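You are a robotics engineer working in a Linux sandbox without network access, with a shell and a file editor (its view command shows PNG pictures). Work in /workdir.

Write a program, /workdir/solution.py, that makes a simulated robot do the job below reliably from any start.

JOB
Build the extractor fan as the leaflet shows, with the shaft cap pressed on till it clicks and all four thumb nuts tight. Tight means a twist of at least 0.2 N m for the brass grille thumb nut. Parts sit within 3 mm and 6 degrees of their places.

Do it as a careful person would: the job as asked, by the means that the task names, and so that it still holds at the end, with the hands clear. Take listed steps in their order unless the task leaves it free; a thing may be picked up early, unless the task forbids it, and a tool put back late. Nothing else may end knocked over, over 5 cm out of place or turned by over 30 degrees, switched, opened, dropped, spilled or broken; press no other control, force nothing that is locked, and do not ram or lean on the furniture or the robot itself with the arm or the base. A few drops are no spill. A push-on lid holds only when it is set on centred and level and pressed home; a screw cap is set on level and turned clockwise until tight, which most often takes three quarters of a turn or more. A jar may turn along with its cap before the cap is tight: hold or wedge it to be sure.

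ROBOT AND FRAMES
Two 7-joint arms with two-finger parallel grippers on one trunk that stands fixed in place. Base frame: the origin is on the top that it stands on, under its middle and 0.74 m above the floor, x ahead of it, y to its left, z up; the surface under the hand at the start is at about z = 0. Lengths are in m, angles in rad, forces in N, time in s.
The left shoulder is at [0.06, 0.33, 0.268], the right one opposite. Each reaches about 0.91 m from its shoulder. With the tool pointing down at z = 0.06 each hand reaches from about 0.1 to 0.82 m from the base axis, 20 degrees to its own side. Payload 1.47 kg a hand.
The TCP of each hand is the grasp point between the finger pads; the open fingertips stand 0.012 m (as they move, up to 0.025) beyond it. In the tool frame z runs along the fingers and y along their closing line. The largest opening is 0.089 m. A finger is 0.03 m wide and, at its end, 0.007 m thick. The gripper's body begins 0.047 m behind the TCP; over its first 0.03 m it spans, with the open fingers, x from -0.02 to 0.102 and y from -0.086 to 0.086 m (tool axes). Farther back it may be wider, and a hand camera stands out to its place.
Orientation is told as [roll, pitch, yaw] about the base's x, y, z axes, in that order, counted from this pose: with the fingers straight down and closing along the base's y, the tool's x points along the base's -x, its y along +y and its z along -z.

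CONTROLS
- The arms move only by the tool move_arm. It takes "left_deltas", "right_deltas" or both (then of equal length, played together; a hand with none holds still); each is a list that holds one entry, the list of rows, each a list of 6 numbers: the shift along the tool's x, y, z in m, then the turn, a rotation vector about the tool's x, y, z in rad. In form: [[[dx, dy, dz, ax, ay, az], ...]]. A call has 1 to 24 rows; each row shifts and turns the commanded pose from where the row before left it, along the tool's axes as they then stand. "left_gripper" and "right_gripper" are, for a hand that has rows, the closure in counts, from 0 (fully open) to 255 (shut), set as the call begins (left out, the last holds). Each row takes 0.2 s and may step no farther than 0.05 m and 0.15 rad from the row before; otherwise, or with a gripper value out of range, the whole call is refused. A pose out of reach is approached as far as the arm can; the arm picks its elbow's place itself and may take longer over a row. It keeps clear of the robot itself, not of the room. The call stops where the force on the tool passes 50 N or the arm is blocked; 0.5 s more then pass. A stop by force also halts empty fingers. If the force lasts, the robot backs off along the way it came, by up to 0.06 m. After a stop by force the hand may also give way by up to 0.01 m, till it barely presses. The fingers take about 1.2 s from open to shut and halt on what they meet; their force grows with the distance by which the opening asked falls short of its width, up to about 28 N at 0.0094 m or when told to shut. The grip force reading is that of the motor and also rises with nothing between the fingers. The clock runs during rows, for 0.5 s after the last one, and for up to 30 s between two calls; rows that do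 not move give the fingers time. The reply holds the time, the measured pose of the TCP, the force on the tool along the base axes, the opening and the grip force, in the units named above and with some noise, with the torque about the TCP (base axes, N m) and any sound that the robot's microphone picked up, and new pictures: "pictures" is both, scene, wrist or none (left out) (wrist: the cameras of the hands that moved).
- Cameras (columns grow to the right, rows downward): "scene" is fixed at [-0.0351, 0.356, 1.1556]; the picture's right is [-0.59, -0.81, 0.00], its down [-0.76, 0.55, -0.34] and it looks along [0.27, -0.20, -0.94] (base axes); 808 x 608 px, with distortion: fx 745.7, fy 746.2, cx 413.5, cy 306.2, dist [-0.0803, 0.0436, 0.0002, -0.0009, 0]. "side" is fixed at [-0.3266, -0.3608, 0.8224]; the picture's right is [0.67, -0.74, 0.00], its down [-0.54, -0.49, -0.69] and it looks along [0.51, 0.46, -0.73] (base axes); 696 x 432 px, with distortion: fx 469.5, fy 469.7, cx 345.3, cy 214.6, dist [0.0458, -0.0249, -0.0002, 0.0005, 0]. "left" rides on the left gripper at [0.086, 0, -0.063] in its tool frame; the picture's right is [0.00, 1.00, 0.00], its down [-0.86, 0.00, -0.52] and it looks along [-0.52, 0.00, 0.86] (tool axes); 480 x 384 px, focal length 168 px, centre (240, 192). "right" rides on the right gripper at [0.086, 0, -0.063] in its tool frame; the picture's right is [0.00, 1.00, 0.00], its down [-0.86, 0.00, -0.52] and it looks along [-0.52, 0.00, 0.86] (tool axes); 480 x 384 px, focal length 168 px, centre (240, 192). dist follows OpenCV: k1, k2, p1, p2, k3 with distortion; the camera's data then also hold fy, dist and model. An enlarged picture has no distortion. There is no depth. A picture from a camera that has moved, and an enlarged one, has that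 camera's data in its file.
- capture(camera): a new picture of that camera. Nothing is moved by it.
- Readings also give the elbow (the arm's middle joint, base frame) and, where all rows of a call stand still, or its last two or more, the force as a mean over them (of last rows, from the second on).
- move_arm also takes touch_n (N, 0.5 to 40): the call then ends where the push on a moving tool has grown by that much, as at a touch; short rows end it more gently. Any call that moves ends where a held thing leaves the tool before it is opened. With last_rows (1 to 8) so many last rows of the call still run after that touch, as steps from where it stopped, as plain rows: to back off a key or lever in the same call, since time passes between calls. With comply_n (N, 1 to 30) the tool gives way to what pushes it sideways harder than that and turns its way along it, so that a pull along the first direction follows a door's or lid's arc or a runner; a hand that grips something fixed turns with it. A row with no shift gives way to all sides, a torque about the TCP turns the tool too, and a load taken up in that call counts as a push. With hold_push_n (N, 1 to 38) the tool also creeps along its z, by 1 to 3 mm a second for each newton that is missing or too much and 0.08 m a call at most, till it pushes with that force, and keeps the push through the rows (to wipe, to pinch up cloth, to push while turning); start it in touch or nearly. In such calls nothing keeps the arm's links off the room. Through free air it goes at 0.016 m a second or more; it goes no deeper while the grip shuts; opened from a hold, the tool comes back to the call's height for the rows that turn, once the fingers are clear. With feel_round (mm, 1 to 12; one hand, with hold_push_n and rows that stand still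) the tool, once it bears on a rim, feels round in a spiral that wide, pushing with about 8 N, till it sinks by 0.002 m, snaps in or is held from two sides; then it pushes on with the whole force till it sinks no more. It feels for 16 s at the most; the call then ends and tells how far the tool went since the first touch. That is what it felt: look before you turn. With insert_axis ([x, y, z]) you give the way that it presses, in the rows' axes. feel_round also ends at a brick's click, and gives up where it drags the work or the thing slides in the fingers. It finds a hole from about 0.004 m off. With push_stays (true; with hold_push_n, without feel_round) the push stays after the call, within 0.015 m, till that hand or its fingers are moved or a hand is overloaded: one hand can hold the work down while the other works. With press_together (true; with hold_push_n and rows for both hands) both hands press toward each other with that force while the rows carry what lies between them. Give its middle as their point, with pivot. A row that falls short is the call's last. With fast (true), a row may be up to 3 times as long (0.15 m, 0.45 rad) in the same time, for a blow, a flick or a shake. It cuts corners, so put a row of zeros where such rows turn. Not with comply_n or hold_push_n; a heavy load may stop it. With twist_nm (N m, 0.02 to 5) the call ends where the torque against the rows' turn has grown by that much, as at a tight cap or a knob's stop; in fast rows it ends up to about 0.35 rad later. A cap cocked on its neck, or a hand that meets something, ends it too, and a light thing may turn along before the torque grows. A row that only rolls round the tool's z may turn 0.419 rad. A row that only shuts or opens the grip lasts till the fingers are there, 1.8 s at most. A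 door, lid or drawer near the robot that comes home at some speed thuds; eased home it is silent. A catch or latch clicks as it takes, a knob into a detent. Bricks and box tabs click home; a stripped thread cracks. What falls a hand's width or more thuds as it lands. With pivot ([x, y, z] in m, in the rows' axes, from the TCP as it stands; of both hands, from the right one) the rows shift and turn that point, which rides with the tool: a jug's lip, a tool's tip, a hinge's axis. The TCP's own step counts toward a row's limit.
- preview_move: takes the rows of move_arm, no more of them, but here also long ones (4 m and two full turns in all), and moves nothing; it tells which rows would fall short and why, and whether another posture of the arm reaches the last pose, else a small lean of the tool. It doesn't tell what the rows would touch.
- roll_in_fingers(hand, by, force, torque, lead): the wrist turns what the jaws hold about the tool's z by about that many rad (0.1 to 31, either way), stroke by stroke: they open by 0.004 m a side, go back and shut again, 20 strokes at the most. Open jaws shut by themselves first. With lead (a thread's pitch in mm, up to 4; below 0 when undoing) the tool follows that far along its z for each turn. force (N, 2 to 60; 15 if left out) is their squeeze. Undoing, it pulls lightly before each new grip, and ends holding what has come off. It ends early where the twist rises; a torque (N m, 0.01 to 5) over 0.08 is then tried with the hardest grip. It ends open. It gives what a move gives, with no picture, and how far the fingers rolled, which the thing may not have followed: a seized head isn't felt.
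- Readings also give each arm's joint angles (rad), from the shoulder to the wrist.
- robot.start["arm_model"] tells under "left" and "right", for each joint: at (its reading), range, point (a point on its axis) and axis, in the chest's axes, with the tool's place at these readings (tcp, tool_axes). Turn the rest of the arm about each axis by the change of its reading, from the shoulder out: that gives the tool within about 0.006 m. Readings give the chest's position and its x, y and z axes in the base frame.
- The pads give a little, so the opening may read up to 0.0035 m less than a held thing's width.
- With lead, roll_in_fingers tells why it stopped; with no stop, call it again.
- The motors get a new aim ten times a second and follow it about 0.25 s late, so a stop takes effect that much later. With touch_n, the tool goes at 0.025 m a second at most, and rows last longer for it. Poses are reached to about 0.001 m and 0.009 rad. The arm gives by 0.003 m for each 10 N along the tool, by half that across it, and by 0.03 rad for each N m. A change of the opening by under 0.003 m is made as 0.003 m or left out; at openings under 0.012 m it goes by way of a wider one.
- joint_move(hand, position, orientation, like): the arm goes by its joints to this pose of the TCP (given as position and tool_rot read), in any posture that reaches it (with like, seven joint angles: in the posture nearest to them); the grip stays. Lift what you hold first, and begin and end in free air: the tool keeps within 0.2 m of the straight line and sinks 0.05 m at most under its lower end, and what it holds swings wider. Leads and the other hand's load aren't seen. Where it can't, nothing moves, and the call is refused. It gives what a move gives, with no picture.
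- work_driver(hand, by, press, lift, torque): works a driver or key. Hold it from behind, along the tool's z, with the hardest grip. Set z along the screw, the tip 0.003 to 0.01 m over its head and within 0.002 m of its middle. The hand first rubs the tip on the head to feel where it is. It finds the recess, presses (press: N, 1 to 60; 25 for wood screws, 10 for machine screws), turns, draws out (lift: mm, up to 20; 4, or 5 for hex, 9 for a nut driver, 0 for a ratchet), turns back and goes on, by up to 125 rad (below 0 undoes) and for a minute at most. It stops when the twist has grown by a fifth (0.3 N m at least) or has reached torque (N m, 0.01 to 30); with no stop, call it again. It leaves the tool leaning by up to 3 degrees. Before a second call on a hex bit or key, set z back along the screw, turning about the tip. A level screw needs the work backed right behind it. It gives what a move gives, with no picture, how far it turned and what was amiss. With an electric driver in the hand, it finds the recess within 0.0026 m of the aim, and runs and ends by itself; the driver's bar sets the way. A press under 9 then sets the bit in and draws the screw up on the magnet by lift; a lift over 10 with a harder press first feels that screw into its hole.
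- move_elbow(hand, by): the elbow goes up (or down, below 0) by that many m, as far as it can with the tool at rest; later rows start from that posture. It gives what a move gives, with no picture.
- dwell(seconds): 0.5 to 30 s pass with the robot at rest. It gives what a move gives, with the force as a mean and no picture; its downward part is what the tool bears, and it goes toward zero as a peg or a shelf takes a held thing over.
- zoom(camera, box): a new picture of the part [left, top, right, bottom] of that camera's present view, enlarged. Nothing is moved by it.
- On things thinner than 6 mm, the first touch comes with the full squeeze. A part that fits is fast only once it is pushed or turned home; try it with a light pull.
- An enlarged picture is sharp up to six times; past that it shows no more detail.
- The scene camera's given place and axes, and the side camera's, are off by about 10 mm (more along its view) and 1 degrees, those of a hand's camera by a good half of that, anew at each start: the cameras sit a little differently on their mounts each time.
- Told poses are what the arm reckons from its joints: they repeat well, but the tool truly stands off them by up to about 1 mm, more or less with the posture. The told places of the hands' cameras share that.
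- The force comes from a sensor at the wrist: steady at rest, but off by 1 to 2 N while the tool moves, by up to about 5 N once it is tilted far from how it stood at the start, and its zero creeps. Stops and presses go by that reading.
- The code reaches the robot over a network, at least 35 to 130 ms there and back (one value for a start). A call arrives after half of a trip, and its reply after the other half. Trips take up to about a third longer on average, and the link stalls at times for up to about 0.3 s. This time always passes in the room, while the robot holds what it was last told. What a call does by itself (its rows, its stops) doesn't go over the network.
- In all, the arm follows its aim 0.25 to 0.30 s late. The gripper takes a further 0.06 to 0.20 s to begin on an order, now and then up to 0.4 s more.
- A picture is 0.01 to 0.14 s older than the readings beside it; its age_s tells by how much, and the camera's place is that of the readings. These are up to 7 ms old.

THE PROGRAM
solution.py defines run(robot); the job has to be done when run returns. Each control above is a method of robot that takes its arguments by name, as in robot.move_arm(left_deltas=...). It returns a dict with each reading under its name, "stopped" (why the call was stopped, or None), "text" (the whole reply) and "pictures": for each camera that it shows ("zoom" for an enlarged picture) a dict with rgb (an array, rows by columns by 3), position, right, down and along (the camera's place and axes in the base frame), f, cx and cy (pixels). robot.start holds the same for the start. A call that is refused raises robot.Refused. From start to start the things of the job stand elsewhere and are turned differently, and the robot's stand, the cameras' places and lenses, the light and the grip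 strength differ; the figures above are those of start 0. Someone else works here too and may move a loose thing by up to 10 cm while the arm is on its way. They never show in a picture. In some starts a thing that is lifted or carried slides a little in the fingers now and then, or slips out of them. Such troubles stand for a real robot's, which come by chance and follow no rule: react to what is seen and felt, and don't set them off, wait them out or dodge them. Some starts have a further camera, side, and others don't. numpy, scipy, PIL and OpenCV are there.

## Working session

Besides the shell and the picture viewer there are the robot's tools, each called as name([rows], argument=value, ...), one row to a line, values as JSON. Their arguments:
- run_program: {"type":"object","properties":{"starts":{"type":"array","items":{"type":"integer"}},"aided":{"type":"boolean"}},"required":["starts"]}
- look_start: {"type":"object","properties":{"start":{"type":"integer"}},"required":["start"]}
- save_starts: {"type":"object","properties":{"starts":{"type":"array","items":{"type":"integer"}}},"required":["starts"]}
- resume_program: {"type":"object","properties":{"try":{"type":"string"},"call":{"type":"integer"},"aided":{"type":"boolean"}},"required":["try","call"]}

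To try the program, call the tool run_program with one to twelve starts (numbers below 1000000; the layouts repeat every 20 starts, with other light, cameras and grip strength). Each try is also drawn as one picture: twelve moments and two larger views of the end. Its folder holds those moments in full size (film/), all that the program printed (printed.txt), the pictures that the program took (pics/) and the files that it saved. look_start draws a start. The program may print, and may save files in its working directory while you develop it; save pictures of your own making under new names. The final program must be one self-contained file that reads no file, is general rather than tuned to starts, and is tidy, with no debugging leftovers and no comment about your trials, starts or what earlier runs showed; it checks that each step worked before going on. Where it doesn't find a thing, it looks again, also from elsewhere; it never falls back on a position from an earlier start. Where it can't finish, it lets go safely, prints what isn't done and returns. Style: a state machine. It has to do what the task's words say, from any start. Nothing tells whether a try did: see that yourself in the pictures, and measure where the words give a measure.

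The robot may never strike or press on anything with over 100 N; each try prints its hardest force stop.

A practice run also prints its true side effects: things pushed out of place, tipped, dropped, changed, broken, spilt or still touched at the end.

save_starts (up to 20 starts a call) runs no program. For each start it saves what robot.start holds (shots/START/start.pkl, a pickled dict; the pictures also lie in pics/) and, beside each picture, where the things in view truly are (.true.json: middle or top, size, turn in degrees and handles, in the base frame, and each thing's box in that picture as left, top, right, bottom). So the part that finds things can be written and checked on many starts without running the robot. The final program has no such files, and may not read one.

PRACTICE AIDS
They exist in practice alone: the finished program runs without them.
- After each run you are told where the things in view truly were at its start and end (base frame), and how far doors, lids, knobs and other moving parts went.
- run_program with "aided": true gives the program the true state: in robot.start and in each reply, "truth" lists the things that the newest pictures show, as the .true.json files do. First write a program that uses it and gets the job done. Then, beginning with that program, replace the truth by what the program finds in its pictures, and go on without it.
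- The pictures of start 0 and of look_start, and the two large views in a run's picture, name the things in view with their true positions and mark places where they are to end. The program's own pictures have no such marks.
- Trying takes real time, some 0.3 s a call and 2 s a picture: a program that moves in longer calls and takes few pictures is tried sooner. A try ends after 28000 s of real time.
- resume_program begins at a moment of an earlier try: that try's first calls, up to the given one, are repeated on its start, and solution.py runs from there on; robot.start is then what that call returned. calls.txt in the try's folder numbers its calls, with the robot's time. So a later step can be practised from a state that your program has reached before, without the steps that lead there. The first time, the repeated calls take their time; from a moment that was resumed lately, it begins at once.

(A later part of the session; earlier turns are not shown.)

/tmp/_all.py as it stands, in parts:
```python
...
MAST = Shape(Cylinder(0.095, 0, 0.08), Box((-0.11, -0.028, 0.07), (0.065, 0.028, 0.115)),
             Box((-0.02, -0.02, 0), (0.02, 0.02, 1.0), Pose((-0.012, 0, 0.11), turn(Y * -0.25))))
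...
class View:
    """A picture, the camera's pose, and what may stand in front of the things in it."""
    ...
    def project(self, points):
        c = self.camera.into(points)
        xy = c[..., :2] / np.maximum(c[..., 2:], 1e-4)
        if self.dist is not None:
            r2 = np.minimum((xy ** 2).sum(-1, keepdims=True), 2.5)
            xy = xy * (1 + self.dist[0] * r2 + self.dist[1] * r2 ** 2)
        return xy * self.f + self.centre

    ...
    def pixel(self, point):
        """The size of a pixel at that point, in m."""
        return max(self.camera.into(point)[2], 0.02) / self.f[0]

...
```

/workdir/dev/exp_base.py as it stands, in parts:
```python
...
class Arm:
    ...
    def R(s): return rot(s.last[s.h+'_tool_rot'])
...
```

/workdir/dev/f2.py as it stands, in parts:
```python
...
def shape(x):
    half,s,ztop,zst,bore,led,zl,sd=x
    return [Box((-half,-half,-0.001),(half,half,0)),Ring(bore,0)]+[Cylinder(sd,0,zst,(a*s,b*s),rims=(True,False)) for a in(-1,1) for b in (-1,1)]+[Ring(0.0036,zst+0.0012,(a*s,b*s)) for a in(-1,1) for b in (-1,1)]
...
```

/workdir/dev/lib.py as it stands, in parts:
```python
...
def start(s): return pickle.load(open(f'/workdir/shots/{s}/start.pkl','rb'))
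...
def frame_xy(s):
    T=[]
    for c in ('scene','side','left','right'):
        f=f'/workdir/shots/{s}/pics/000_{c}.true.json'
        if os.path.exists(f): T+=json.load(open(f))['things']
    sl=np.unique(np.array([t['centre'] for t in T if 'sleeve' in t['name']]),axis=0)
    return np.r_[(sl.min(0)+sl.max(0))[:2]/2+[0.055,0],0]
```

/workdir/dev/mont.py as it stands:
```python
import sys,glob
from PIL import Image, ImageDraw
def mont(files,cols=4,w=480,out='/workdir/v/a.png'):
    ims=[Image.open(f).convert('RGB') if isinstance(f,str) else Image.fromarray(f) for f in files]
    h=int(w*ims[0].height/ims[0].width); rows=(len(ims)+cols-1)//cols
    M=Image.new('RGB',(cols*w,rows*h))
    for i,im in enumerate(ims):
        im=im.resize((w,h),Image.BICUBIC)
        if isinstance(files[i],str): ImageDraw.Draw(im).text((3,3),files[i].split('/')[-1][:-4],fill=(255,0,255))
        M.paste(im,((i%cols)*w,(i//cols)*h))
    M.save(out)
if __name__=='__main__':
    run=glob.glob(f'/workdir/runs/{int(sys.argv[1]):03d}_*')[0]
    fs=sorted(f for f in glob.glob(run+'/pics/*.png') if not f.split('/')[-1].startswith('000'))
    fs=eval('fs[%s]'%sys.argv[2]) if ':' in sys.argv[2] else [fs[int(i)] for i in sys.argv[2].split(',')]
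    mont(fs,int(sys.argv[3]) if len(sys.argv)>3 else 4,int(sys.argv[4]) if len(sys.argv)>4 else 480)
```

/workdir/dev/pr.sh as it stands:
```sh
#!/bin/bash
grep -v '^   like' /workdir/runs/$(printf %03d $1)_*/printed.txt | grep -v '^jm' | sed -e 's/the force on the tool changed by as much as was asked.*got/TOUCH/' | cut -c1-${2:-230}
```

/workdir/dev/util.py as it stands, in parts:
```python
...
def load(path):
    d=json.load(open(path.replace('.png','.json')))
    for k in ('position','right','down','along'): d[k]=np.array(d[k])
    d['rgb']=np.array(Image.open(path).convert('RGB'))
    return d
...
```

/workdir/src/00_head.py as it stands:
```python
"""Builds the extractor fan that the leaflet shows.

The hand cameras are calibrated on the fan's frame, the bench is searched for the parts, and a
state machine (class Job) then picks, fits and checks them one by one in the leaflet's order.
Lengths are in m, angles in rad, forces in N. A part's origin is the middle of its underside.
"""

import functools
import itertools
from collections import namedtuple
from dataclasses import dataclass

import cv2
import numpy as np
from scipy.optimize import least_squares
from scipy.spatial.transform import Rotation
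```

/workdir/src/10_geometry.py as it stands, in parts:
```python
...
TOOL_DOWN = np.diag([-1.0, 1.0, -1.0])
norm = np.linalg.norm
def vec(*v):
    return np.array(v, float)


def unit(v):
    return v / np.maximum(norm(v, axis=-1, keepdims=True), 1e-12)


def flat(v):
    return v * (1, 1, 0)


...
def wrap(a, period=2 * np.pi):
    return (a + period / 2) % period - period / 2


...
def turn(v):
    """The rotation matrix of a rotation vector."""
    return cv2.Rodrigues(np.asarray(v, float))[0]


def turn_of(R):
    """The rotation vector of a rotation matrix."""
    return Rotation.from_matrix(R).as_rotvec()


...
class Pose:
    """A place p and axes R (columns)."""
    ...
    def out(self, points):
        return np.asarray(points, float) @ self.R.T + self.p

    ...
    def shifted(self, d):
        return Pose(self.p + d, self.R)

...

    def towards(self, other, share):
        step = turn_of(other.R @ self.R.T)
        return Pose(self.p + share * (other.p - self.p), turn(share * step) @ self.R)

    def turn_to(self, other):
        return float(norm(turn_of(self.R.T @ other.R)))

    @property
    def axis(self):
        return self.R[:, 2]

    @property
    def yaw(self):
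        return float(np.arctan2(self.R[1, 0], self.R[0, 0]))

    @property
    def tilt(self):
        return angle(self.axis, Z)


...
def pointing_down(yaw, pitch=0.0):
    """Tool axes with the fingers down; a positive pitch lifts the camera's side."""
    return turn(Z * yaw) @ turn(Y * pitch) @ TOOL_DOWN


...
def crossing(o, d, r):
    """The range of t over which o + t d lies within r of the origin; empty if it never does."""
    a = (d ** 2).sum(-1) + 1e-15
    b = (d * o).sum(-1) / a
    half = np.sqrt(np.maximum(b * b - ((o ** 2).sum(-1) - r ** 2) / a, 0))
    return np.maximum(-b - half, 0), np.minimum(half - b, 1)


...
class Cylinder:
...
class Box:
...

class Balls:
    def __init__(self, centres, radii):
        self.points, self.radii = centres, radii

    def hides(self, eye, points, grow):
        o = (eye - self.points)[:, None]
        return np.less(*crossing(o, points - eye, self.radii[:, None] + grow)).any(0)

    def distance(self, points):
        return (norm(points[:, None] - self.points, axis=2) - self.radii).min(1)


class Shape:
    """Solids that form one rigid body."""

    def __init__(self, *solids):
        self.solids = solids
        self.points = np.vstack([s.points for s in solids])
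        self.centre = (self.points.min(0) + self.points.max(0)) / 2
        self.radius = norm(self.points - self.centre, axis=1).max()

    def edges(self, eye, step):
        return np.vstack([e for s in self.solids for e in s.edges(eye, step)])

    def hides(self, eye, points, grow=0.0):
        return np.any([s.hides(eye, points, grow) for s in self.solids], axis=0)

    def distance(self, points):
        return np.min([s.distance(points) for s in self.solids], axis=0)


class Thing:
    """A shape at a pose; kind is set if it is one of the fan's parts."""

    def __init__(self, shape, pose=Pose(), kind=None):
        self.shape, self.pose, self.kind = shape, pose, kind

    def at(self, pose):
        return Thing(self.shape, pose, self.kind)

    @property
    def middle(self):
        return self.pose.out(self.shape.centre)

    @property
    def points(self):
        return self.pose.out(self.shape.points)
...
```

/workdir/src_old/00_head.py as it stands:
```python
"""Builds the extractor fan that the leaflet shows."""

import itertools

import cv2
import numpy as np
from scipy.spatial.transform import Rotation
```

```bash
cd /workdir && cat > /tmp/m.py <<'E'
exec(open('/workdir/dev/lib.py').read())
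for s in range(20):
    F=frame_xy(s); T={}
    for c in ('scene','side','left','right'):
        for t in json.load(open(f'/workdir/shots/{s}/pics/000_{c}.true.json'))['things']: T[(t['name'],tuple(t['centre']))]=t
    C=np.array([t['centre'] for t in T.values()])-F
    S=start(s)
    print(s,F[:2],len(T),'x',C[:,0].min().round(2),C[:,0].max().round(2),'y',C[:,1].min().round(2),C[:,1].max().round(2),S['left_position'],S['right_position'],np.round(S['chest position'],3))
print(start(0)['arm_model']['right'])
E
python3 /tmp/m.py; dev/pr.sh 12 250 | sed -n '14,60p'
```

```text
0 [0.28 0.21] 16 x -0.23 0.18 y -0.5 0.4 [0.3933, 0.2438, 0.3311] [0.3703, -0.1265, 0.3199] [0.    0.    0.268]
1 [0.28 0.21] 16 x -0.17 0.18 y -0.42 0.37 [0.3088, 0.2409, 0.3794] [0.3164, -0.0487, 0.3749] [0.    0.    0.268]
2 [0.33 0.06] 16 x -0.19 0.14 y -0.38 0.39 [0.3772, 0.1031, 0.3076] [0.3976, -0.3091, 0.2895] [ 0.    -0.     0.268]
3 [ 0.33 -0.04] 16 x -0.19 0.18 y -0.42 0.36 [0.5148, 0.001, 0.271] [0.4146, -0.4853, 0.3557] [ 0.    -0.     0.268]
4 [0.33 0.06] 16 x -0.24 0.15 y -0.45 0.38 [0.4618, 0.0276, 0.3045] [0.3124, -0.2355, 0.3754] [-0.     0.     0.268]
5 [0.33 0.11] 16 x -0.16 0.21 y -0.44 0.4 [0.3711, 0.123, 0.3557] [0.341, -0.1934, 0.3401] [-0.    -0.     0.268]
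6 [0.28 0.11] 16 x -0.23 0.17 y -0.43 0.37 [0.3789, 0.0982, 0.2932] [0.4269, -0.1792, 0.3049] [0.    0.    0.268]
7 [ 0.33 -0.04] 16 x -0.23 0.19 y -0.42 0.39 [0.3193, -0.0273, 0.3797] [0.4236, -0.4749, 0.3702] [-0.    -0.     0.268]
8 [0.28 0.11] 16 x -0.18 0.18 y -0.43 0.37 [0.4382, 0.149, 0.2717] [0.3249, -0.2189, 0.3641] [ 0.    -0.     0.268]
9 [0.28 0.11] 16 x -0.18 0.18 y -0.48 0.36 [0.4811, 0.0913, 0.2831] [0.3947, -0.2433, 0.3207] [-0.    -0.     0.268]
10 [0.33 0.06] 16 x -0.12 0.14 y -0.36 0.38 [0.3904, 0.03, 0.3357] [0.4507, -0.4556, 0.2837] [-0.    -0.     0.268]
11 [0.28 0.01] 16 x -0.23 0.17 y -0.4 0.4 [0.4624, -0.0138, 0.2817] [0.3491, -0.3903, 0.3558] [-0.     0.     0.268]
12 [0.33 0.16] 16 x -0.27 0.19 y -0.37 0.35 [0.3936, 0.2426, 0.2781] [0.4275, -0.1755, 0.2892] [0.    0.    0.268]
13 [0.28 0.01] 16 x -0.09 0.16 y -0.34 0.36 [0.4618, 0.0278, 0.2831] [0.3598, -0.2906, 0.3688] [0.    0.    0.268]
14 [0.33 0.11] 16 x -0.13 0.13 y -0.46 0.34 [0.3668, 0.1393, 0.3273] [0.397, -0.2389, 0.3291] [ 0.    -0.     0.268]
15 [0.33 0.06] 16 x -0.15 0.18 y -0.44 0.37 [0.4613, 0.0306, 0.3394] [0.3707, -0.2765, 0.354] [0.    0.    0.268]
16 [0.33 0.16] 16 x -0.16 0.2 y -0.48 0.39 [0.3806, 0.0906, 0.3131] [0.3219, -0.2226, 0.3698] [0.    0.    0.268]
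17 [0.28 0.16] 16 x -0.18 0.15 y -0.44 0.41 [0.3633, 0.1467, 0.3484] [0.3801, -0.094, 0.2974] [-0.     0.     0.268]
18 [0.33 0.11] 16 x -0.13 0.17 y -0.4 0.39 [0.3173, 0.0475, 0.3795] [0.3742, -0.2725, 0.338] [-0.    -0.     0.268]
19 [0.33 0.06] 16 x -0.21 0.15 y -0.38 0.34 [0.3905, 0.0288, 0.3136] [0.3771, -0.2681, 0.3566] [-0.    -0.     0.268]
{'at': [0.76742, -0.37176, -0.15481, 2.14169, -0.05725, 1.36781, -2.50717], 'range': [[-3.05433, 3.05433], [-2.02458, 2.05949], [-3.05433, 3.05433], [-0.05236, 3.15905], [-3.05433, 3.05433], [-1.65806, 3.10669], [-3.05433, 3.05433]], 'point': [[0.06, -0.33, 0.0], [0.06, -0.33, 0.0], [-0.0166, -0.4039, 0.273], [0.0238, -0.3762, 0.2919], [0.3091, -0.1716, 0.2987], [0.3091, -0.1716, 0.2987], [0.3704, -0.1266, 0.2017]], 'axis': [[0.0, 0.0, 1.0], [-0.6942, 0.7198, 0.0], [-0.2615, -0.2522, 0.9317], [-0.5826, 0.8108, 0.056], [0.7888, 0.5807, -0.2014], [-0.5929, 0.8053, -0.0001], [0.0002, 0.0001, -1.0]], 'slides': [False, False, False, False, False, False, False], 'tcp': [0.3704, -0.1265, 0.0519], 'tool_axes': [[-1.0, -0.0002, -0.0002], [-0.0002, 1.0, 0.0001], [0.0002, 0.0001, -1.0]]}
go t 424.4 r [0.2721, -0.0985, 0.2394] [0.002, 0.003, -1.578] F [0.1, 0.5, 0.0] T [-0.08, 0.03, -0.02] w 0.0152 0.4 []
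   TRUTH [([0.273, 0.02, 0.051], 72.0, 0, [0.045, 0.057]), ([0.388, -0.097, 0.051], -142.0, 0, [0.045, 0.057]), ([0.272, -0.097, 0.214], 19.0, 3, [0.207, 0.22])]
go t 427.8 r [0.2804, -0.1998, 0.0386] [-0.002, 0.0, -2.501] F [0.3, 0.2, 0.5] T [-0.12, -0.01, -0.01] w 0.0152 0.4 []
grip 169 t 429.2 r [0.2796, -0.2003, 0.0383] [-0.002, 0.0, -2.499] F [0.0, 0.4, -0.1] T [-0.07, 0.0, -0.01] w 0.03 0.0 []
go t 430.7 r [0.2802, -0.1998, 0.1998] [-0.002, 0.004, -2.5] F [0.6, 0.7, -0.2] T [-0.11, 0.09, -0.02] w 0.03 0.0 []
down t 436.8 r [0.3373, -0.2646, 0.0391] [0.004, 0.0, 3.137] F [0.1, 0.6, 0.1] T [-0.09, 0.03, -0.01] w 0.0419 0.0 []
grip 255 t 438.7 r [0.3372, -0.2646, 0.0391] [0.004, 0.0, 3.137] F [0.4, 0.9, 0.2] T [-0.11, 0.04, 0.0] w 0.0238 27.9 []
lift t 440.4 r [0.3365, -0.2652, 0.2399] [0.004, 0.0, 3.137] F [0.3, 0.6, -0.7] T [-0.09, 0.04, -0.02] w 0.0238 27.5 []
go t 443.9 r [0.3886, -0.0972, 0.1895] [-0.002, 0.0, -1.573] F [0.2, 0.2, -0.2] T [-0.04, 0.04, -0.01] w 0.0238 27.7 []
nut t 445.8 r [0.3885, -0.097, 0.1735] [-0.002, 0.0, -1.573] F [1.5, 0.9, 0.2] T [-0.09, 0.03, 0.0] w 0.0238 27.7 ["stopped in row 5 (right hand): TOUCH"]
   TRUTH [([0.181, 0.309, 0.007], 122.0, 0, [0.0, 0.014]), ([0.229, 0.315, 0.016], 81.0, 0, [0.009, 0.023]), ([0.389, -0.098, 0.151], -67.0, 0, [0.144, 0.158]), ([0.141, -0.399, 0.007], -2.0, 0, [0.0, 0.014])]
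[0.599, -0.152, 0.017, 2.372, 0.003, 0.923, -0.955]
spin -1.83 t 448.4 r [0.3881, -0.0977, 0.1736] [-0.002, 0.0, 0.261] F [0.4, 0.5, -0.1] T [-0.07, 0.06, -0.01] w 0.036 0.0 []
   q [0.716, -0.157, -0.098, 2.375, -0.021, 0.923, -2.772] real 5.7
spin 5.70 t 453.4 r [0.3883, -0.0978, 0.1729] [-0.002, 0.003, 0.838] F [0.2, -2.1, 3.3] T [-0.11, 0.08, 0.01] w 0.0251 27.8 []
   q [0.236, -0.164, 0.372, 2.374, 0.072, 0.925, 2.864] real 31.5
   TRUTH [([0.181, 0.309, 0.007], 122.0, 0, [0.0, 0.014]), ([0.229, 0.315, 0.016], 81.0, 0, [0.009, 0.023]), ([0.389, -0.098, 0.15], -34.0, 0, [0.143, 0.157]), ([0.141, -0.399, 0.007], -2.0, 0, [0.0, 0.014])]
spin -5.70 t 457.9 r [0.3886, -0.0974, 0.1717] [0.004, -0.002, 0.265] F [0.1, 0.2, -0.3] T [-0.04, 0.03, 0.0] w 0.0343 0.0 []
   q [0.641, -0.154, -0.026, 2.379, -0.002, 0.913, -2.789] real 8.1
spin 5.70 t 462.2 r [0.3888, -0.0975, 0.1711] [0.0, -0.002, 0.838] F [0.8, 0.3, -0.2] T [-0.06, 0.08, 0.01] w 0.0257 27.9 []
   q [0.173, -0.166, 0.431, 2.377, 0.087, 0.916, 2.85] real 25.4
   TRUTH [([0.181, 0.309, 0.007], 122.0, 0, [0.0, 0.014]), ([0.229, 0.315, 0.016], 81.0, 0, [0.009, 0.023]), ([0.389, -0.098, 0.149], 0.0, 0, [0.142, 0.156]), ([0.141, -0.399, 0.007], -2.0, 0, [0.0, 0.014])]
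spin -5.70 t 466.5 r [0.3885, -0.0974, 0.1706] [0.0, -0.002, 0.258] F [0.1, 0.3, -0.4] T [-0.06, 0.02, -0.01] w 0.0343 0.0 []
   q [0.593, -0.15, 0.023, 2.379, 0.003, 0.911, -2.787] real 5.5
spin 5.70 t 471.0 r [0.3888, -0.0976, 0.1698] [0.0, -0.002, 0.84] F [-0.1, 0.0, 1.9] T [-0.1, 0.1, -0.01] w 0.0244 28.2 []
   q [0.229, -0.161, 0.379, 2.379, 0.075, 0.911, 2.857] real 26.0
   TRUTH [([0.181, 0.309, 0.007], 122.0, 0, [0.0, 0.014]), ([0.229, 0.315, 0.016], 81.0, 0, [0.009, 0.023]), ([0.389, -0.097, 0.148], 32.0, 0, [0.141, 0.155]), ([0.141, -0.399, 0.007], -2.0, 0, [0.0, 0.014])]
spin -5.70 t 475.3 r [0.3887, -0.0973, 0.1692] [0.0, -0.002, 0.264] F [0.2, 0.6, -0.2] T [-0.09, 0.03, -0.02] w 0.0343 0.1 []
   q [0.625, -0.148, -0.009, 2.382, -0.002, 0.906, -2.787] real 6.4
spin 5.70 t 480.8 r [0.3887, -0.0977, 0.1682] [0.0, 0.002, 0.843] F [0.1, 0.4, 0.1] T [-0.05, 0.04, -0.03] w 0.0238 27.9 []
   q [0.173, -0.161, 0.433, 2.379, 0.084, 0.911, 2.847] real 32.1
   TRUTH [([0.181, 0.309, 0.007], 122.0, 0, [0.0, 0.014]), ([0.229, 0.315, 0.016], 81.0, 0, [0.009, 0.023]), ([0.389, -0.097, 0.147], 70.0, 0, [0.14, 0.154]), ([0.141, -0.399, 0.007], -2.0, 0, [0.0, 0.014])]
spin -5.70 t 485.0 r [0.3885, -0.0975, 0.1678] [0.002, -0.005, 0.262] F [0.3, 1.0, -0.2] T [-0.14, 0.04, -0.02] w 0.034 0.2 []
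   q [0.585, -0.15, 0.03, 2.389, 0.005, 0.897, -2.793] real 5.5
spin 5.70 t 490.1 r [0.3886, -0.0978, 0.167] [0.0, 0.002, 0.838] F [0.3, 0.1, 0.2] T [-0.05, 0.04, 0.0] w 0.0251 27.9 []
   q [0.232, -0.155, 0.375, 2.382, 0.072, 0.906, 2.864] real 28.0
   TRUTH [([0.181, 0.309, 0.007], 122.0, 0, [0.0, 0.014]), ([0.229, 0.315, 0.016], 81.0, 0, [0.009, 0.023]), ([0.389, -0.097, 0.146], 103.0, 0, [0.139, 0.153]), ([0.141, -0.399, 0.007], -2.0, 0, [0.0, 0.014])]
spin -5.70 t 494.4 r [0.3885, -0.0975, 0.1667] [0.004, 0.002, 0.258] F [0.1, 0.6, -0.5] T [-0.08, 0.02, -0.02] w 0.034 0.1 []
   q [0.621, -0.143, -0.007, 2.386, 0.003, 0.901, -2.787] real 4.5
spin 5.70 t 499.7 r [0.3889, -0.0977, 0.1657] [0.0, 0.003, 0.838] F [-0.9, 0.3, 2.9] T [-0.15, 0.02, 0.01] w 0.0257 27.9 []
   q [0.176, -0.154, 0.429, 2.382, 0.08, 0.904, 2.855] real 27.1
   TRUTH [([0.181, 0.309, 0.007], 122.0, 0, [0.0, 0.014]), ([0.229, 0.315, 0.016], 81.0, 0, [0.009, 0.023]), ([0.389, -0.097, 0.145], 137.0, 0, [0.138, 0.152]), ([0.141, -0.399, 0.007], -2.0, 0, [0.0, 0.014])]
spin -5.70 t 504.1 r [0.3888, -0.0971, 0.1651] [0.001, 0.0, 0.262] F [0.2, 0.5, -0.3] T [-0.08, 0.04, -0.01] w 0.0343 0.2 []
   q [0.581, -0.141, 0.035, 2.386, 0.009, 0.895, -2.794] real 5.2
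spin 4.00 t 509.3 r [0.3892, -0.0974, 0.1646] [0.0, 0.0, -3.009] F [0.1, 0.5, -0.2] T [-0.08, 0.05, -0.04] w 0.0248 27.1 ['stopped in row 15 (right hand): the torque grew by the amount asked; the commanded pose is now the measured one']
   q [0.435, -0.141, 0.176, 2.386, 0.031, 0.895, 0.459] real 26.8
   TRUTH [([0.181, 0.309, 0.007], 122.0, 0, [0.0, 0.014]), ([0.229, 0.315, 0.016], 81.0, 0, [0.009, 0.023]), ([0.389, -0.097, 0.145], -53.0, 0, [0.138, 0.152]), ([0.141, -0.399, 0.007], -2.0, 0, [0.0, 0.014])]
```

```bash
cd /workdir && python3 - <<'E'
s=open('src/10_geometry.py').read()
old=s[s.index('class Balls:'):s.index('class Shape:')]
new='''class Balls:
    def __init__(self, centres, radii):
        self.centres, self.radii = centres, radii
        self.points = np.vstack([centres + radii[:, None] * d for d in (X, Y, Z, -X, -Y, -Z)])

    def hides(self, eye, points, grow):
        o = (eye - self.centres)[:, None]
        return np.less(*crossing(o, points - eye, self.radii[:, None] + grow)).any(0)

    def distance(self, points):
        return (cdist(points, self.centres) - self.radii).min(1)


'''
s=s.replace(old,new)
old=s[s.index('    def hides(self, eye, points, grow=0.0):\n        return self.shape.hides'):]
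new='''    def hides(self, eye, points, grow=0.0):
        """Which of the points it hides from the eye."""
        hidden = np.less(*crossing(eye - self.middle, points - eye, self.shape.radius + grow))
        if hidden.any():
            into = self.pose.into
            hidden[hidden] = self.shape.hides(into(eye), into(points[hidden]), grow)
        return hidden

    def room(self, points, radii=0.0, enough=0.03):
        """The distance to the nearest of some points or balls, or enough if it is more."""
        radii = np.broadcast_to(radii, len(points))
        near = norm(points - self.middle, axis=1) < self.shape.radius + radii + enough
        if not near.any():
            return enough
        return min(enough, (self.shape.distance(self.pose.into(points[near])) - radii[near]).min())

    def gap(self, other, enough=0.03):
        """The distance to another thing, or enough if it is more."""
        if norm(self.middle - other.middle) > self.shape.radius + other.shape.radius + enough:
            return enough
        return min(self.room(other.points, 0, enough), other.room(self.points, 0, enough))
'''
s=s.replace(old,new)
s=s.replace('''        self.shape, self.pose, self.kind = shape, pose, kind
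''','''        self.shape, self.pose, self.kind = shape, pose, kind
        self.middle = pose.out(shape.centre)
''').replace('''    @property
    def middle(self):
        return self.pose.out(self.shape.centre)

    @property
    def points(self):
        return self.pose.out''','''    @functools.cached_property
    def points(self):
        return self.pose.out''')
open('src/10_geometry.py','w').write(s)
s=open('src/00_head.py').read()
s=s.replace('from scipy.spatial.transform','from scipy.spatial.distance import cdist\nfrom scipy.spatial.transform')
open('src/00_head.py','w').write(s)
E
python3 --version
cat > src/40_arm.py <<'E'
# ---------------------------------------------------------------- the arms

FULL_OPENING = 0.0888
PALM = -0.0463
CAMERA = Pose((0.086, 0, -0.063), np.array([Y, (-0.8565, 0, -0.5162), (-0.5162, 0, 0.8565)]).T)
CAMERA_CASE = Shape(Box((0.062, -0.025, -0.10), (0.106, 0.025, -0.046)),
                    Box((0.03, -0.015, -0.15), (0.09, 0.015, -0.09)))
LINK_MARGIN = 0.012
STILL = [0.0] * 6


def fingertip(opening):
    """How far beyond the TCP the fingertips stand."""
    return np.sqrt(0.055 ** 2 - (opening / 2 - 0.0089) ** 2) - 0.030


@functools.lru_cache(None)
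def gripper(opening):
    tip, inner = fingertip(opening), opening / 2
    fingers = [Box((-half, side * y0, tip - z0), (half, side * (inner + thick), tip - z1))
               for half, y0, thick, z0, z1 in ((0.016, inner, 0.0095, 0, 0.022),
                                               (0.016, inner, 0.018, 0.022, 0.042),
                                               (0.02, min(inner, 0.03), 0.038, 0.042, 0.095))
               for side in (-1, 1)]
    return Shape(*fingers, Box((-0.021, -0.04, -0.08), (0.021, 0.04, PALM)),
                 Cylinder(0.08, -0.15, -0.077), Box((-0.052, -0.022, -0.12), (0, 0.022, -0.078)))


class Linkage:
    """An arm's kinematics and its bulk, as balls. A posture is a list of seven joint angles."""

    def __init__(self, start, hand):
        model = start["arm_model"][hand]
        chest = Pose(start["chest position"], np.array(start["chest axes"]).T)
        self.side = 1 if hand == "left" else -1
        self.known, self.limits = np.array(model["at"]), np.array(model["range"])
        self.pivots, self.axes = chest.out(model["point"]), unit(model["axis"] @ chest.R.T)
        self.tcp = chest @ Pose(model["tcp"], np.array(model["tool_axes"]).T)
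        self.shoulder = self.pivots[0]
        balls = [(link, a + t * (b - a), r) for link, a, b, r in self.capsules()
                 for t in np.linspace(0, 1, 2 + int(norm(b - a) / 0.04))]
        self.link, self.centres, self.radii = (np.array(column) for column in zip(*balls))
        foot = flat(self.shoulder)[:2]
        self.stand = Thing(Shape(Cylinder(0.096, 0, 0.32, foot), Cylinder(0.128, 0, 0.012, foot),
                                 Box((-0.085, -0.04, 0), (0, 0.04, 0.06), Pose(np.r_[foot, 0]))))

    def capsules(self):
        _, lateral, upper, hinge, fore, cross, flange = -self.side * self.axes
        s, e, w, f = self.pivots[[1, 3, 4, 6]]
        chains = ((2, 0.047, s + 0.03 * lateral, s + 0.085 * lateral,
                   s + 0.075 * lateral + 0.09 * upper, s + 0.16 * upper),
                  (3, 0.046, s + 0.16 * upper, e + 0.035 * hinge, e - 0.075 * hinge),
                  (4, 0.045, e - 0.075 * hinge, w - 0.25 * fore - 0.05 * hinge, w - 0.15 * fore),
                  (5, 0.036, w - 0.14 * fore, w - 0.05 * fore - 0.065 * cross, w - 0.06 * cross),
                  (6, 0.041, w - 0.06 * cross, w + 0.01 * cross),
                  (6, 0.041, f - 0.13 * flange, f))
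        return [(link, a, b, r) for link, r, *ends in chains for a, b in zip(ends, ends[1:])]

    def links(self, posture):
        """How each link has turned and shifted from where the model gives it."""
        turns, shifts = [np.eye(3)], [np.zeros(3)]
        for pivot, axis, by in zip(self.pivots, self.axes, posture - self.known):
            joint = turn(axis * by)
            shifts.append(shifts[-1] + turns[-1] @ (pivot - joint @ pivot))
            turns.append(turns[-1] @ joint)
        return np.array(turns), np.array(shifts)

    def tool_at(self, posture):
        turns, shifts = self.links(posture)
        return Pose(shifts[7], turns[7]) @ self.tcp

    def balls(self, posture):
        turns, shifts = self.links(posture)
        return np.einsum("nij,nj->ni", turns[self.link], self.centres) + shifts[self.link]

    def steer(self, posture, goal, moving=np.ones(7), stride=0.15):
        """Moves the joints as little as it can to bring the tool straight to a pose."""
        for _ in range(45):
            turns, shifts = self.links(posture)
            tool = Pose(shifts[7], turns[7]) @ self.tcp
            error = np.r_[goal.p - tool.p, turn_of(goal.R @ tool.R.T)]
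            if norm(error) < 3e-4:
                return posture
            axes = np.einsum("nij,nj->ni", turns[:7], self.axes)
            pivots = np.einsum("nij,nj->ni", turns[:7], self.pivots) + shifts[:7]
            J = np.hstack([np.cross(axes, tool.p - pivots), axes]).T * moving
            step = J.T @ np.linalg.solve(J @ J.T + 1e-4 * np.eye(6), error)
            posture = posture + step / max(1, np.abs(step).max() / stride)
        return None

    def allows(self, posture, spare=0.12):
        return posture is not None and bool(
            ((posture > self.limits[:, 0] + spare) & (posture < self.limits[:, 1] - spare)).all())

    def follow(self, posture, goal):
        """The posture in which a straight move to a pose ends, or None."""
        posture = self.steer(posture, goal)
        return posture if self.allows(posture) else None

    def postures(self, goal):
        """Postures that reach a pose, with the elbow first upright and then swung aside."""
        wrist = goal.p - 0.25 * goal.axis - self.shoulder
        bearing = -self.side * np.arctan2(wrist[1], wrist[0])
        for swivel in (0, 0.7, -0.7, 1.4, -1.4):
            seed = vec(bearing - swivel, 0, swivel, 1.3, 0, 1.3, 0)
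            x = goal.R[:, 0] @ self.tool_at(seed).R
            seed[6] = -self.side * np.arctan2(x[1], x[0])
            posture = self.steer(seed, goal, vec(1, 1, 0, 1, 1, 1, 1), 0.4)
            if posture is None and swivel == 0:
                return
            if posture is not None:
                posture[::2] = wrap(posture[::2])
                if self.allows(posture):
                    yield posture


def hand_at(tool, opening, load=None):
    """The things that ride with the tool; a load's pose counts from the tool."""
    hand = [Thing(gripper(round(opening, 4)), tool), Thing(CAMERA_CASE, tool)]
    return hand + ([load.at(tool @ load.pose)] if load else [])


def least_gap(things, others, enough=0.03):
    return min((a.gap(b, enough) for a in things for b in others), default=enough)


class Arm(Linkage):
    """An arm with its latest readings, its motions and its camera."""

    def __init__(self, robot, hand):
        super().__init__(robot.start, hand)
        self.robot, self.hand = robot, hand
        self.opening, self.load, self.mount = FULL_OPENING, None, Pose()
        self.read(robot.start)

    def read(self, reply):
        def reading(name):
            return np.array(reply[f"{self.hand}_{name}"], float)

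        axes = Rotation.from_euler("xyz", reading("tool_rot")).as_matrix() @ TOOL_DOWN
        self.tool, self.posture = Pose(reading("position"), axes), reading("joint angles")
        self.force, self.torque = reading("wrist_force"), reading("torque")
        self.width = float(reading("width"))
        self.stopped, self.text = reply.get("stopped") or "", reply.get("text", "")

    def bulk(self, posture=None):
        """The arm's links and its hand as things."""
        tool = self.tool if posture is None else self.tool_at(posture)
        balls = self.balls(self.posture if posture is None else posture)
        return [Thing(Shape(Balls(balls, self.radii)))] + hand_at(tool, self.opening, self.load)

    def link_room(self, posture, obstacles, enough=0.03):
        """The room that the links have, from the obstacles and from the hand and the stand."""
        balls, radii = self.balls(posture), self.radii + LINK_MARGIN
        hand = hand_at(self.tool_at(posture), self.opening)
        inner, outer = self.link <= 3, self.link >= 5
        return min(*(thing.room(balls, radii, enough) for thing in obstacles),
                   *(thing.room(balls[inner], radii[inner], enough) for thing in hand),
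                   (cdist(balls[inner], balls[outer]) - radii[inner, None] - radii[outer]).min(),
                   self.stand.room(balls[outer], radii[outer], enough))

    def room(self, posture, obstacles, enough=0.03):
        hand = hand_at(self.tool_at(posture), self.opening, self.load)
        return min(least_gap(hand, obstacles + [self.stand], enough),
                   self.link_room(posture, obstacles, enough))

    def way_is_free(self, a, b, obstacles, margin):
        """Whether the joints can go evenly from one posture to another."""
        shares = np.linspace(0, 1, 3 + int(np.abs(b - a) @ (9, 9, 6, 7, 4, 4, 2.5)))[1:-1]
        start, end = self.tool_at(a).p, self.tool_at(b).p
        for share in shares[np.argsort(np.abs(shares - 0.5))]:
            posture = a + share * (b - a)
            p = self.tool_at(posture).p
            if norm(p - start - share * (end - start)) > 0.15 or p[2] < min(start[2], end[2]) - 0.03:
                return False
            if self.room(posture, obstacles) < margin:
                return False
        return True

    def route(self, goal, obstacles):
        """The postures by which the arm can get to a goal posture, or None."""
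        here = self.posture
        margin = min(0.015, *(self.room(end, obstacles) - 0.003 for end in (here, goal)))
        stops = [here, goal]
        for height in (0.26, 0.38):
            raised = [self.follow(end, tool.shifted(Z * max(height - tool.p[2], 0)))
                      for end in (here, goal) for tool in [self.tool_at(end)]]
            stops += [posture for posture in raised if posture is not None]
        for bearing, bend in ((0.5, 1.5), (0.25, 2.3), (0.75, 2.3), (0.5, 2.3)):
            between = here + bearing * (goal - here)
            stops.append(vec(between[0] + between[2], -0.35, 0, bend, 0, 1.2, between[6]))
        usable = [i for i in range(2, len(stops)) if self.room(stops[i], obstacles) > margin]

        @functools.lru_cache(None)
        def free(i, k):
            return self.way_is_free(stops[i], stops[k], obstacles, margin)

        for count in range(4):
            for vias in itertools.permutations(usable, count):
                path = (0, *vias, 1)
                if all(free(i, k) for i, k in zip(path, path[1:])):
                    return [stops[i] for i in path[1:]]
        return None

    def swing(self, posture, tool):
        angles = Rotation.from_matrix(tool.R @ TOOL_DOWN).as_euler("xyz")
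        self.read(self.robot.joint_move(hand=self.hand, position=tool.p.tolist(),
                                        orientation=angles.tolist(), like=posture.tolist()))

    def play(self, rows, opening=None, **options):
        if opening is not None:
            self.opening = max(opening, 0.0)
            options[f"{self.hand}_gripper"] = int(round(255 * (1 - self.opening / FULL_OPENING)))
        rows = [[float(v) for v in row] for row in rows]
        self.read(self.robot.move_arm(**{f"{self.hand}_deltas": [rows]}, **options))

    def grip(self, opening):
        self.play([STILL], opening)

    def line(self, goal, step=0.04, **options):
        """Moves the tool straight to a pose; tells whether nothing stopped it."""
        start = self.tool
        count = 1 + int(max(norm(goal.p - start.p) / step, start.turn_to(goal) / 0.12))
        poses = [start.towards(goal, i / count) for i in range(count + 1)]
        rows = [np.r_[a.into(b.p), turn_of(a.R.T @ b.R)] for a, b in zip(poses, poses[1:])]
        for first in range(0, count, 24):
            self.play(rows[first:first + 24], **options)
            if self.stopped:
                return False
        return True

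    def nudge(self, shift):
        """Shifts the tool's aim, and rests long enough for a steady force reading."""
        self.play([np.r_[shift @ self.tool.R, 0, 0, 0], STILL, STILL])

    def picture(self, point=None, radius=None):
        """The hand camera's whole picture, or the part of it round a point, enlarged."""
        box = [0, 0, 480, 384]
        if point is not None:
            c = (self.tool @ CAMERA @ self.mount).into(point)
            depth = max(c[2], 0.03)
            half = np.clip(168 * radius * norm(c) / depth ** 2 / 0.8, 40, 240) * vec(1, 0.8)
            middle = np.clip((240, 192) + 168 * c[:2] / depth, half, (480, 384) - half)
            box = np.r_[middle - half, middle + half].round().astype(int).tolist()
        return self.robot.zoom(camera=self.hand, box=box)["pictures"]["zoom"]
E
cat > /tmp/m.py <<'E'
exec(open('/workdir/dev/lib.py').read())
class Fake:
    def __init__(s,n): s.start=start(n)
ims=[]
for n in (0,5,9,11):
    r=Fake(n); v=View(r.start['pictures']['side']); im=v.rgb.copy()
    uv=np.stack(np.meshgrid(np.arange(696),np.arange(432)),-1).reshape(-1,2)
    xy=(uv-v.centre)/v.f; x=xy.copy()
    for i in range(8):
        r2=(x**2).sum(1,keepdims=True); x=xy/(1+v.dist[0]*r2+v.dist[1]*r2**2)
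    P=v.camera.out(np.c_[x,np.ones(len(x))]*3)
    T=[Thing(MAST)]
    for h in('left','right'):
        a=Arm(r,h); T+=a.bulk()+[a.stand]
        t=time.time(); g=Pose((0.3,0.1*a.side,0.2),pointing_down(1.0,0.3)); Q=list(a.postures(g)); print(time.time()-t,Q[0],len(Q))
        t=time.time(); print(a.room(a.posture,[Thing(MAST)]),a.route(Q[0],[Thing(MAST)]),time.time()-t)
    for t in T:
        M=np.concatenate([t.hides(v.camera.p,p) for p in np.array_split(P,20)]).reshape(432,696).astype('u1')
        cv2.drawContours(im,cv2.findContours(M,1,1)[0],-1,(255,0,0),1)
    ims.append(im)
mont(ims,2,900)
E
python3 /tmp/m.py
```

```text
Python 3.13.15
0.022441387176513672 [ 0.5838 -0.4508  0.      2.5786  0.3503  1.0375 -1.7407] 3
0.03 [array([ 0.5838, -0.4508,  0.    ,  2.5786,  0.3503,  1.0375, -1.7407])] 0.03518867492675781
0.02129817008972168 [ 0.0586 -0.2492  0.7     2.2931  0.08    1.3323  2.831 ] 1
0.03 [array([ 0.0586, -0.2492,  0.7   ,  2.2931,  0.08  ,  1.3323,  2.831 ])] 0.038227081298828125
0.02210712432861328 [ 0.5833 -0.4511  0.      2.5781  0.3501  1.0384 -1.7408] 3
0.03 [array([ 0.5833, -0.4511,  0.    ,  2.5781,  0.3501,  1.0384, -1.7408])] 0.028667688369750977
0.02171015739440918 [ 0.0583 -0.2499  0.7     2.293   0.0803  1.3329  2.8304] 1
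0.03 [array([ 0.0583, -0.2499,  0.7   ,  2.293 ,  0.0803,  1.3329,  2.8304])] 0.046585798263549805
0.02269268035888672 [ 0.5837 -0.4512  0.      2.5787  0.3502  1.0376 -1.7406] 3
0.03 [array([ 0.5837, -0.4512,  0.    ,  2.5787,  0.3502,  1.0376, -1.7406])] 0.02782750129699707
0.021816015243530273 [ 0.0586 -0.2495  0.7     2.2929  0.0801  1.3325  2.8309] 1
0.03 [array([ 0.0586, -0.2495,  0.7   ,  2.2929,  0.0801,  1.3325,  2.8309])] 0.0470433235168457
0.02179718017578125 [ 0.5836 -0.4499  0.      2.5777  0.3502  1.0377 -1.7409] 3
0.03 [array([ 0.5836, -0.4499,  0.    ,  2.5777,  0.3502,  1.0377, -1.7409])] 0.03048872947692871
0.02136087417602539 [ 0.0579 -0.2495  0.7     2.293   0.08    1.3325  2.8306] 1
0.03 [array([ 0.0579, -0.2495,  0.7   ,  2.293 ,  0.08  ,  1.3325,  2.8306])] 0.027358531951904297
```

View /workdir/v/a.png

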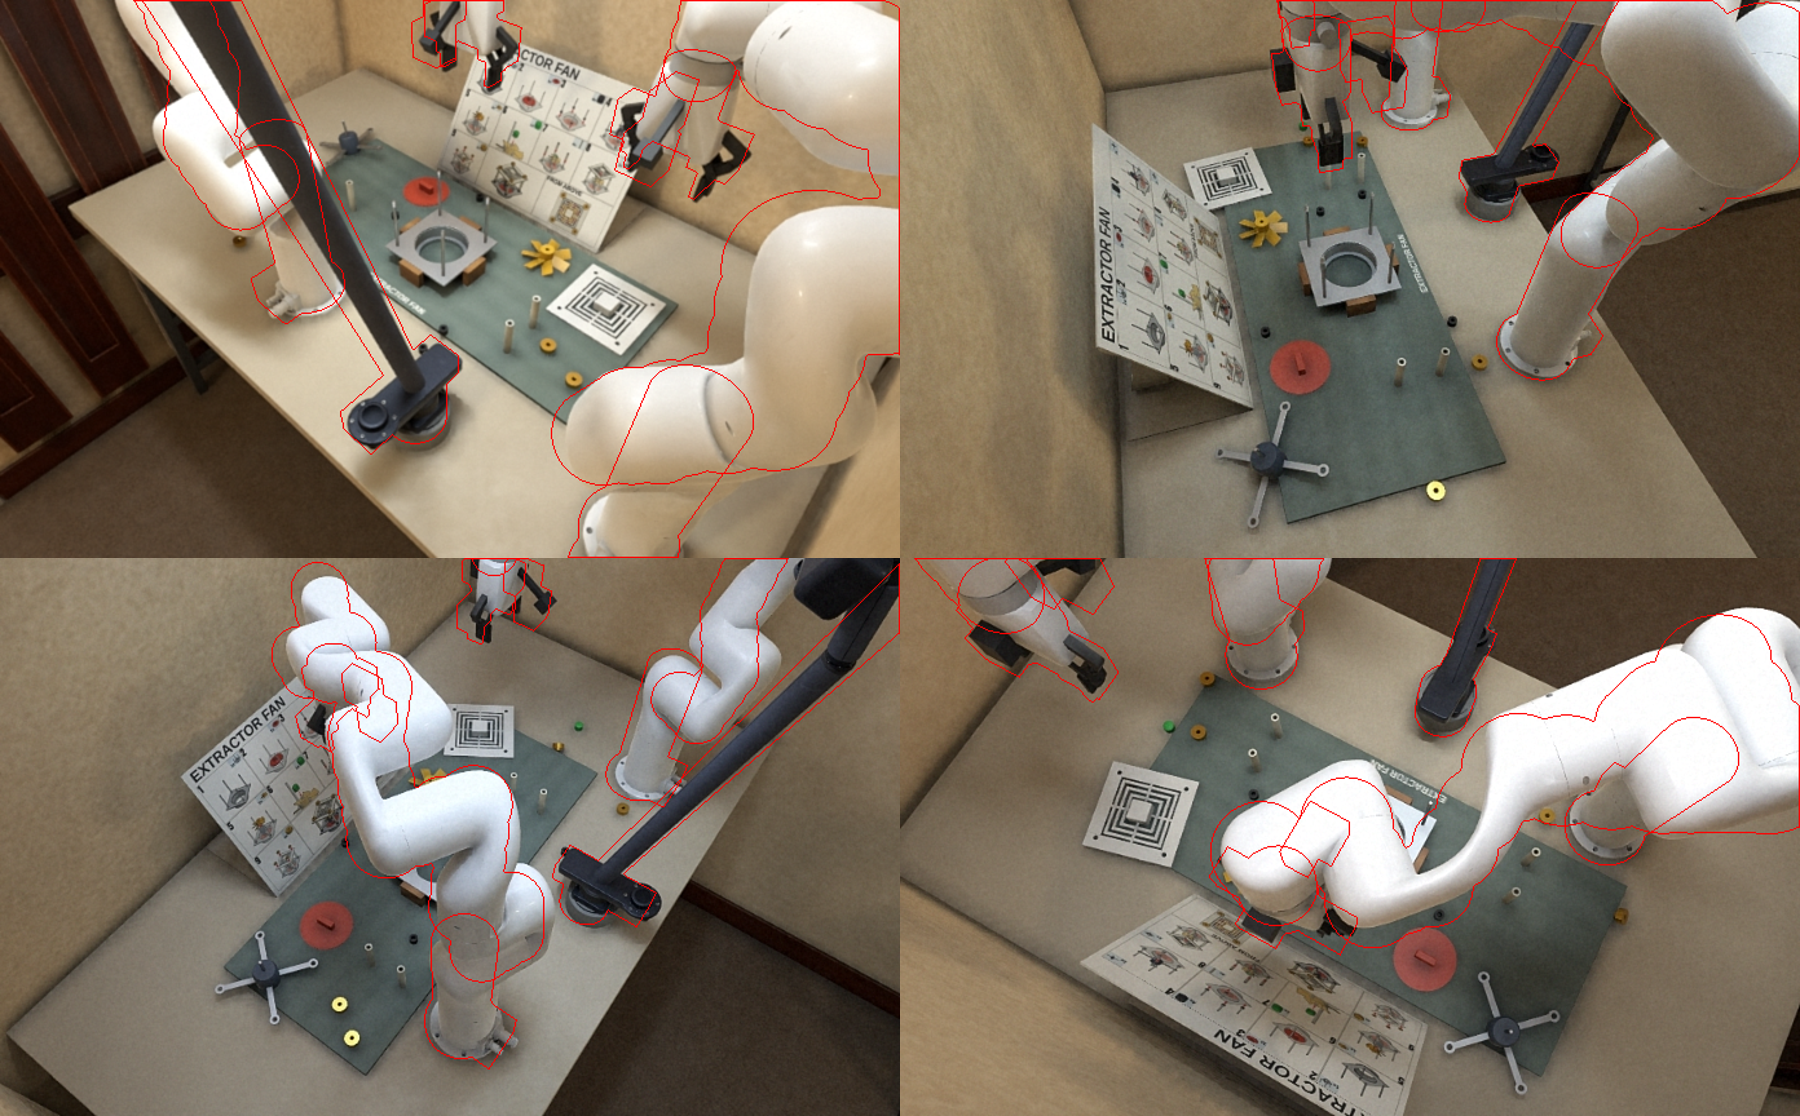

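```bash
cd /workdir && cat > /tmp/m.py <<'E'
exec(open('/workdir/dev/lib.py').read())
class Fake:
    def __init__(s,n): s.start=start(n)
ims=[]
for n,c,h in ((9,'side','left'),(9,'scene','left'),(9,'scene','right'),(2,'side','left'),(11,'side','left'),(3,'side','left'),(4,'side','left'),(6,'side','right')):
    r=Fake(n); v=View(r.start['pictures'][c]); a=Arm(r,h)
    sc=3; im=cv2.resize(v.rgb,None,fx=sc,fy=sc,interpolation=cv2.INTER_CUBIC)
    B=a.balls(a.posture)
    for l in set(a.link):
        M=np.zeros(im.shape[:2],'u1')
        for b,rr in zip(B[a.link==l],a.radii[a.link==l]):
            if v.camera.into(b)[2]>0.15: cv2.circle(M,tuple((v.project(b)*sc).astype(int).tolist()),int(rr/v.pixel(b)*sc),1,-1)
        cv2.drawContours(im,cv2.findContours(M,0,1)[0],-1,[(255,0,0),(0,160,0),(0,0,255),(255,0,255),(0,200,200)][l-2],2)
    u=(v.project(a.pivots[4]*0.7+a.pivots[3]*0.3)*sc).astype(int); w=int(0.25/v.pixel(a.pivots[4])*sc)
    im=cv2.copyMakeBorder(im,2000,2000,2000,2000,0); u=np.clip(u,-1000,3000)+2000
    ims.append(im[u[1]-w:u[1]+w,u[0]-w:u[0]+w])
mont(ims,4,480)
E
python3 /tmp/m.py
```

```text
(no output)
```

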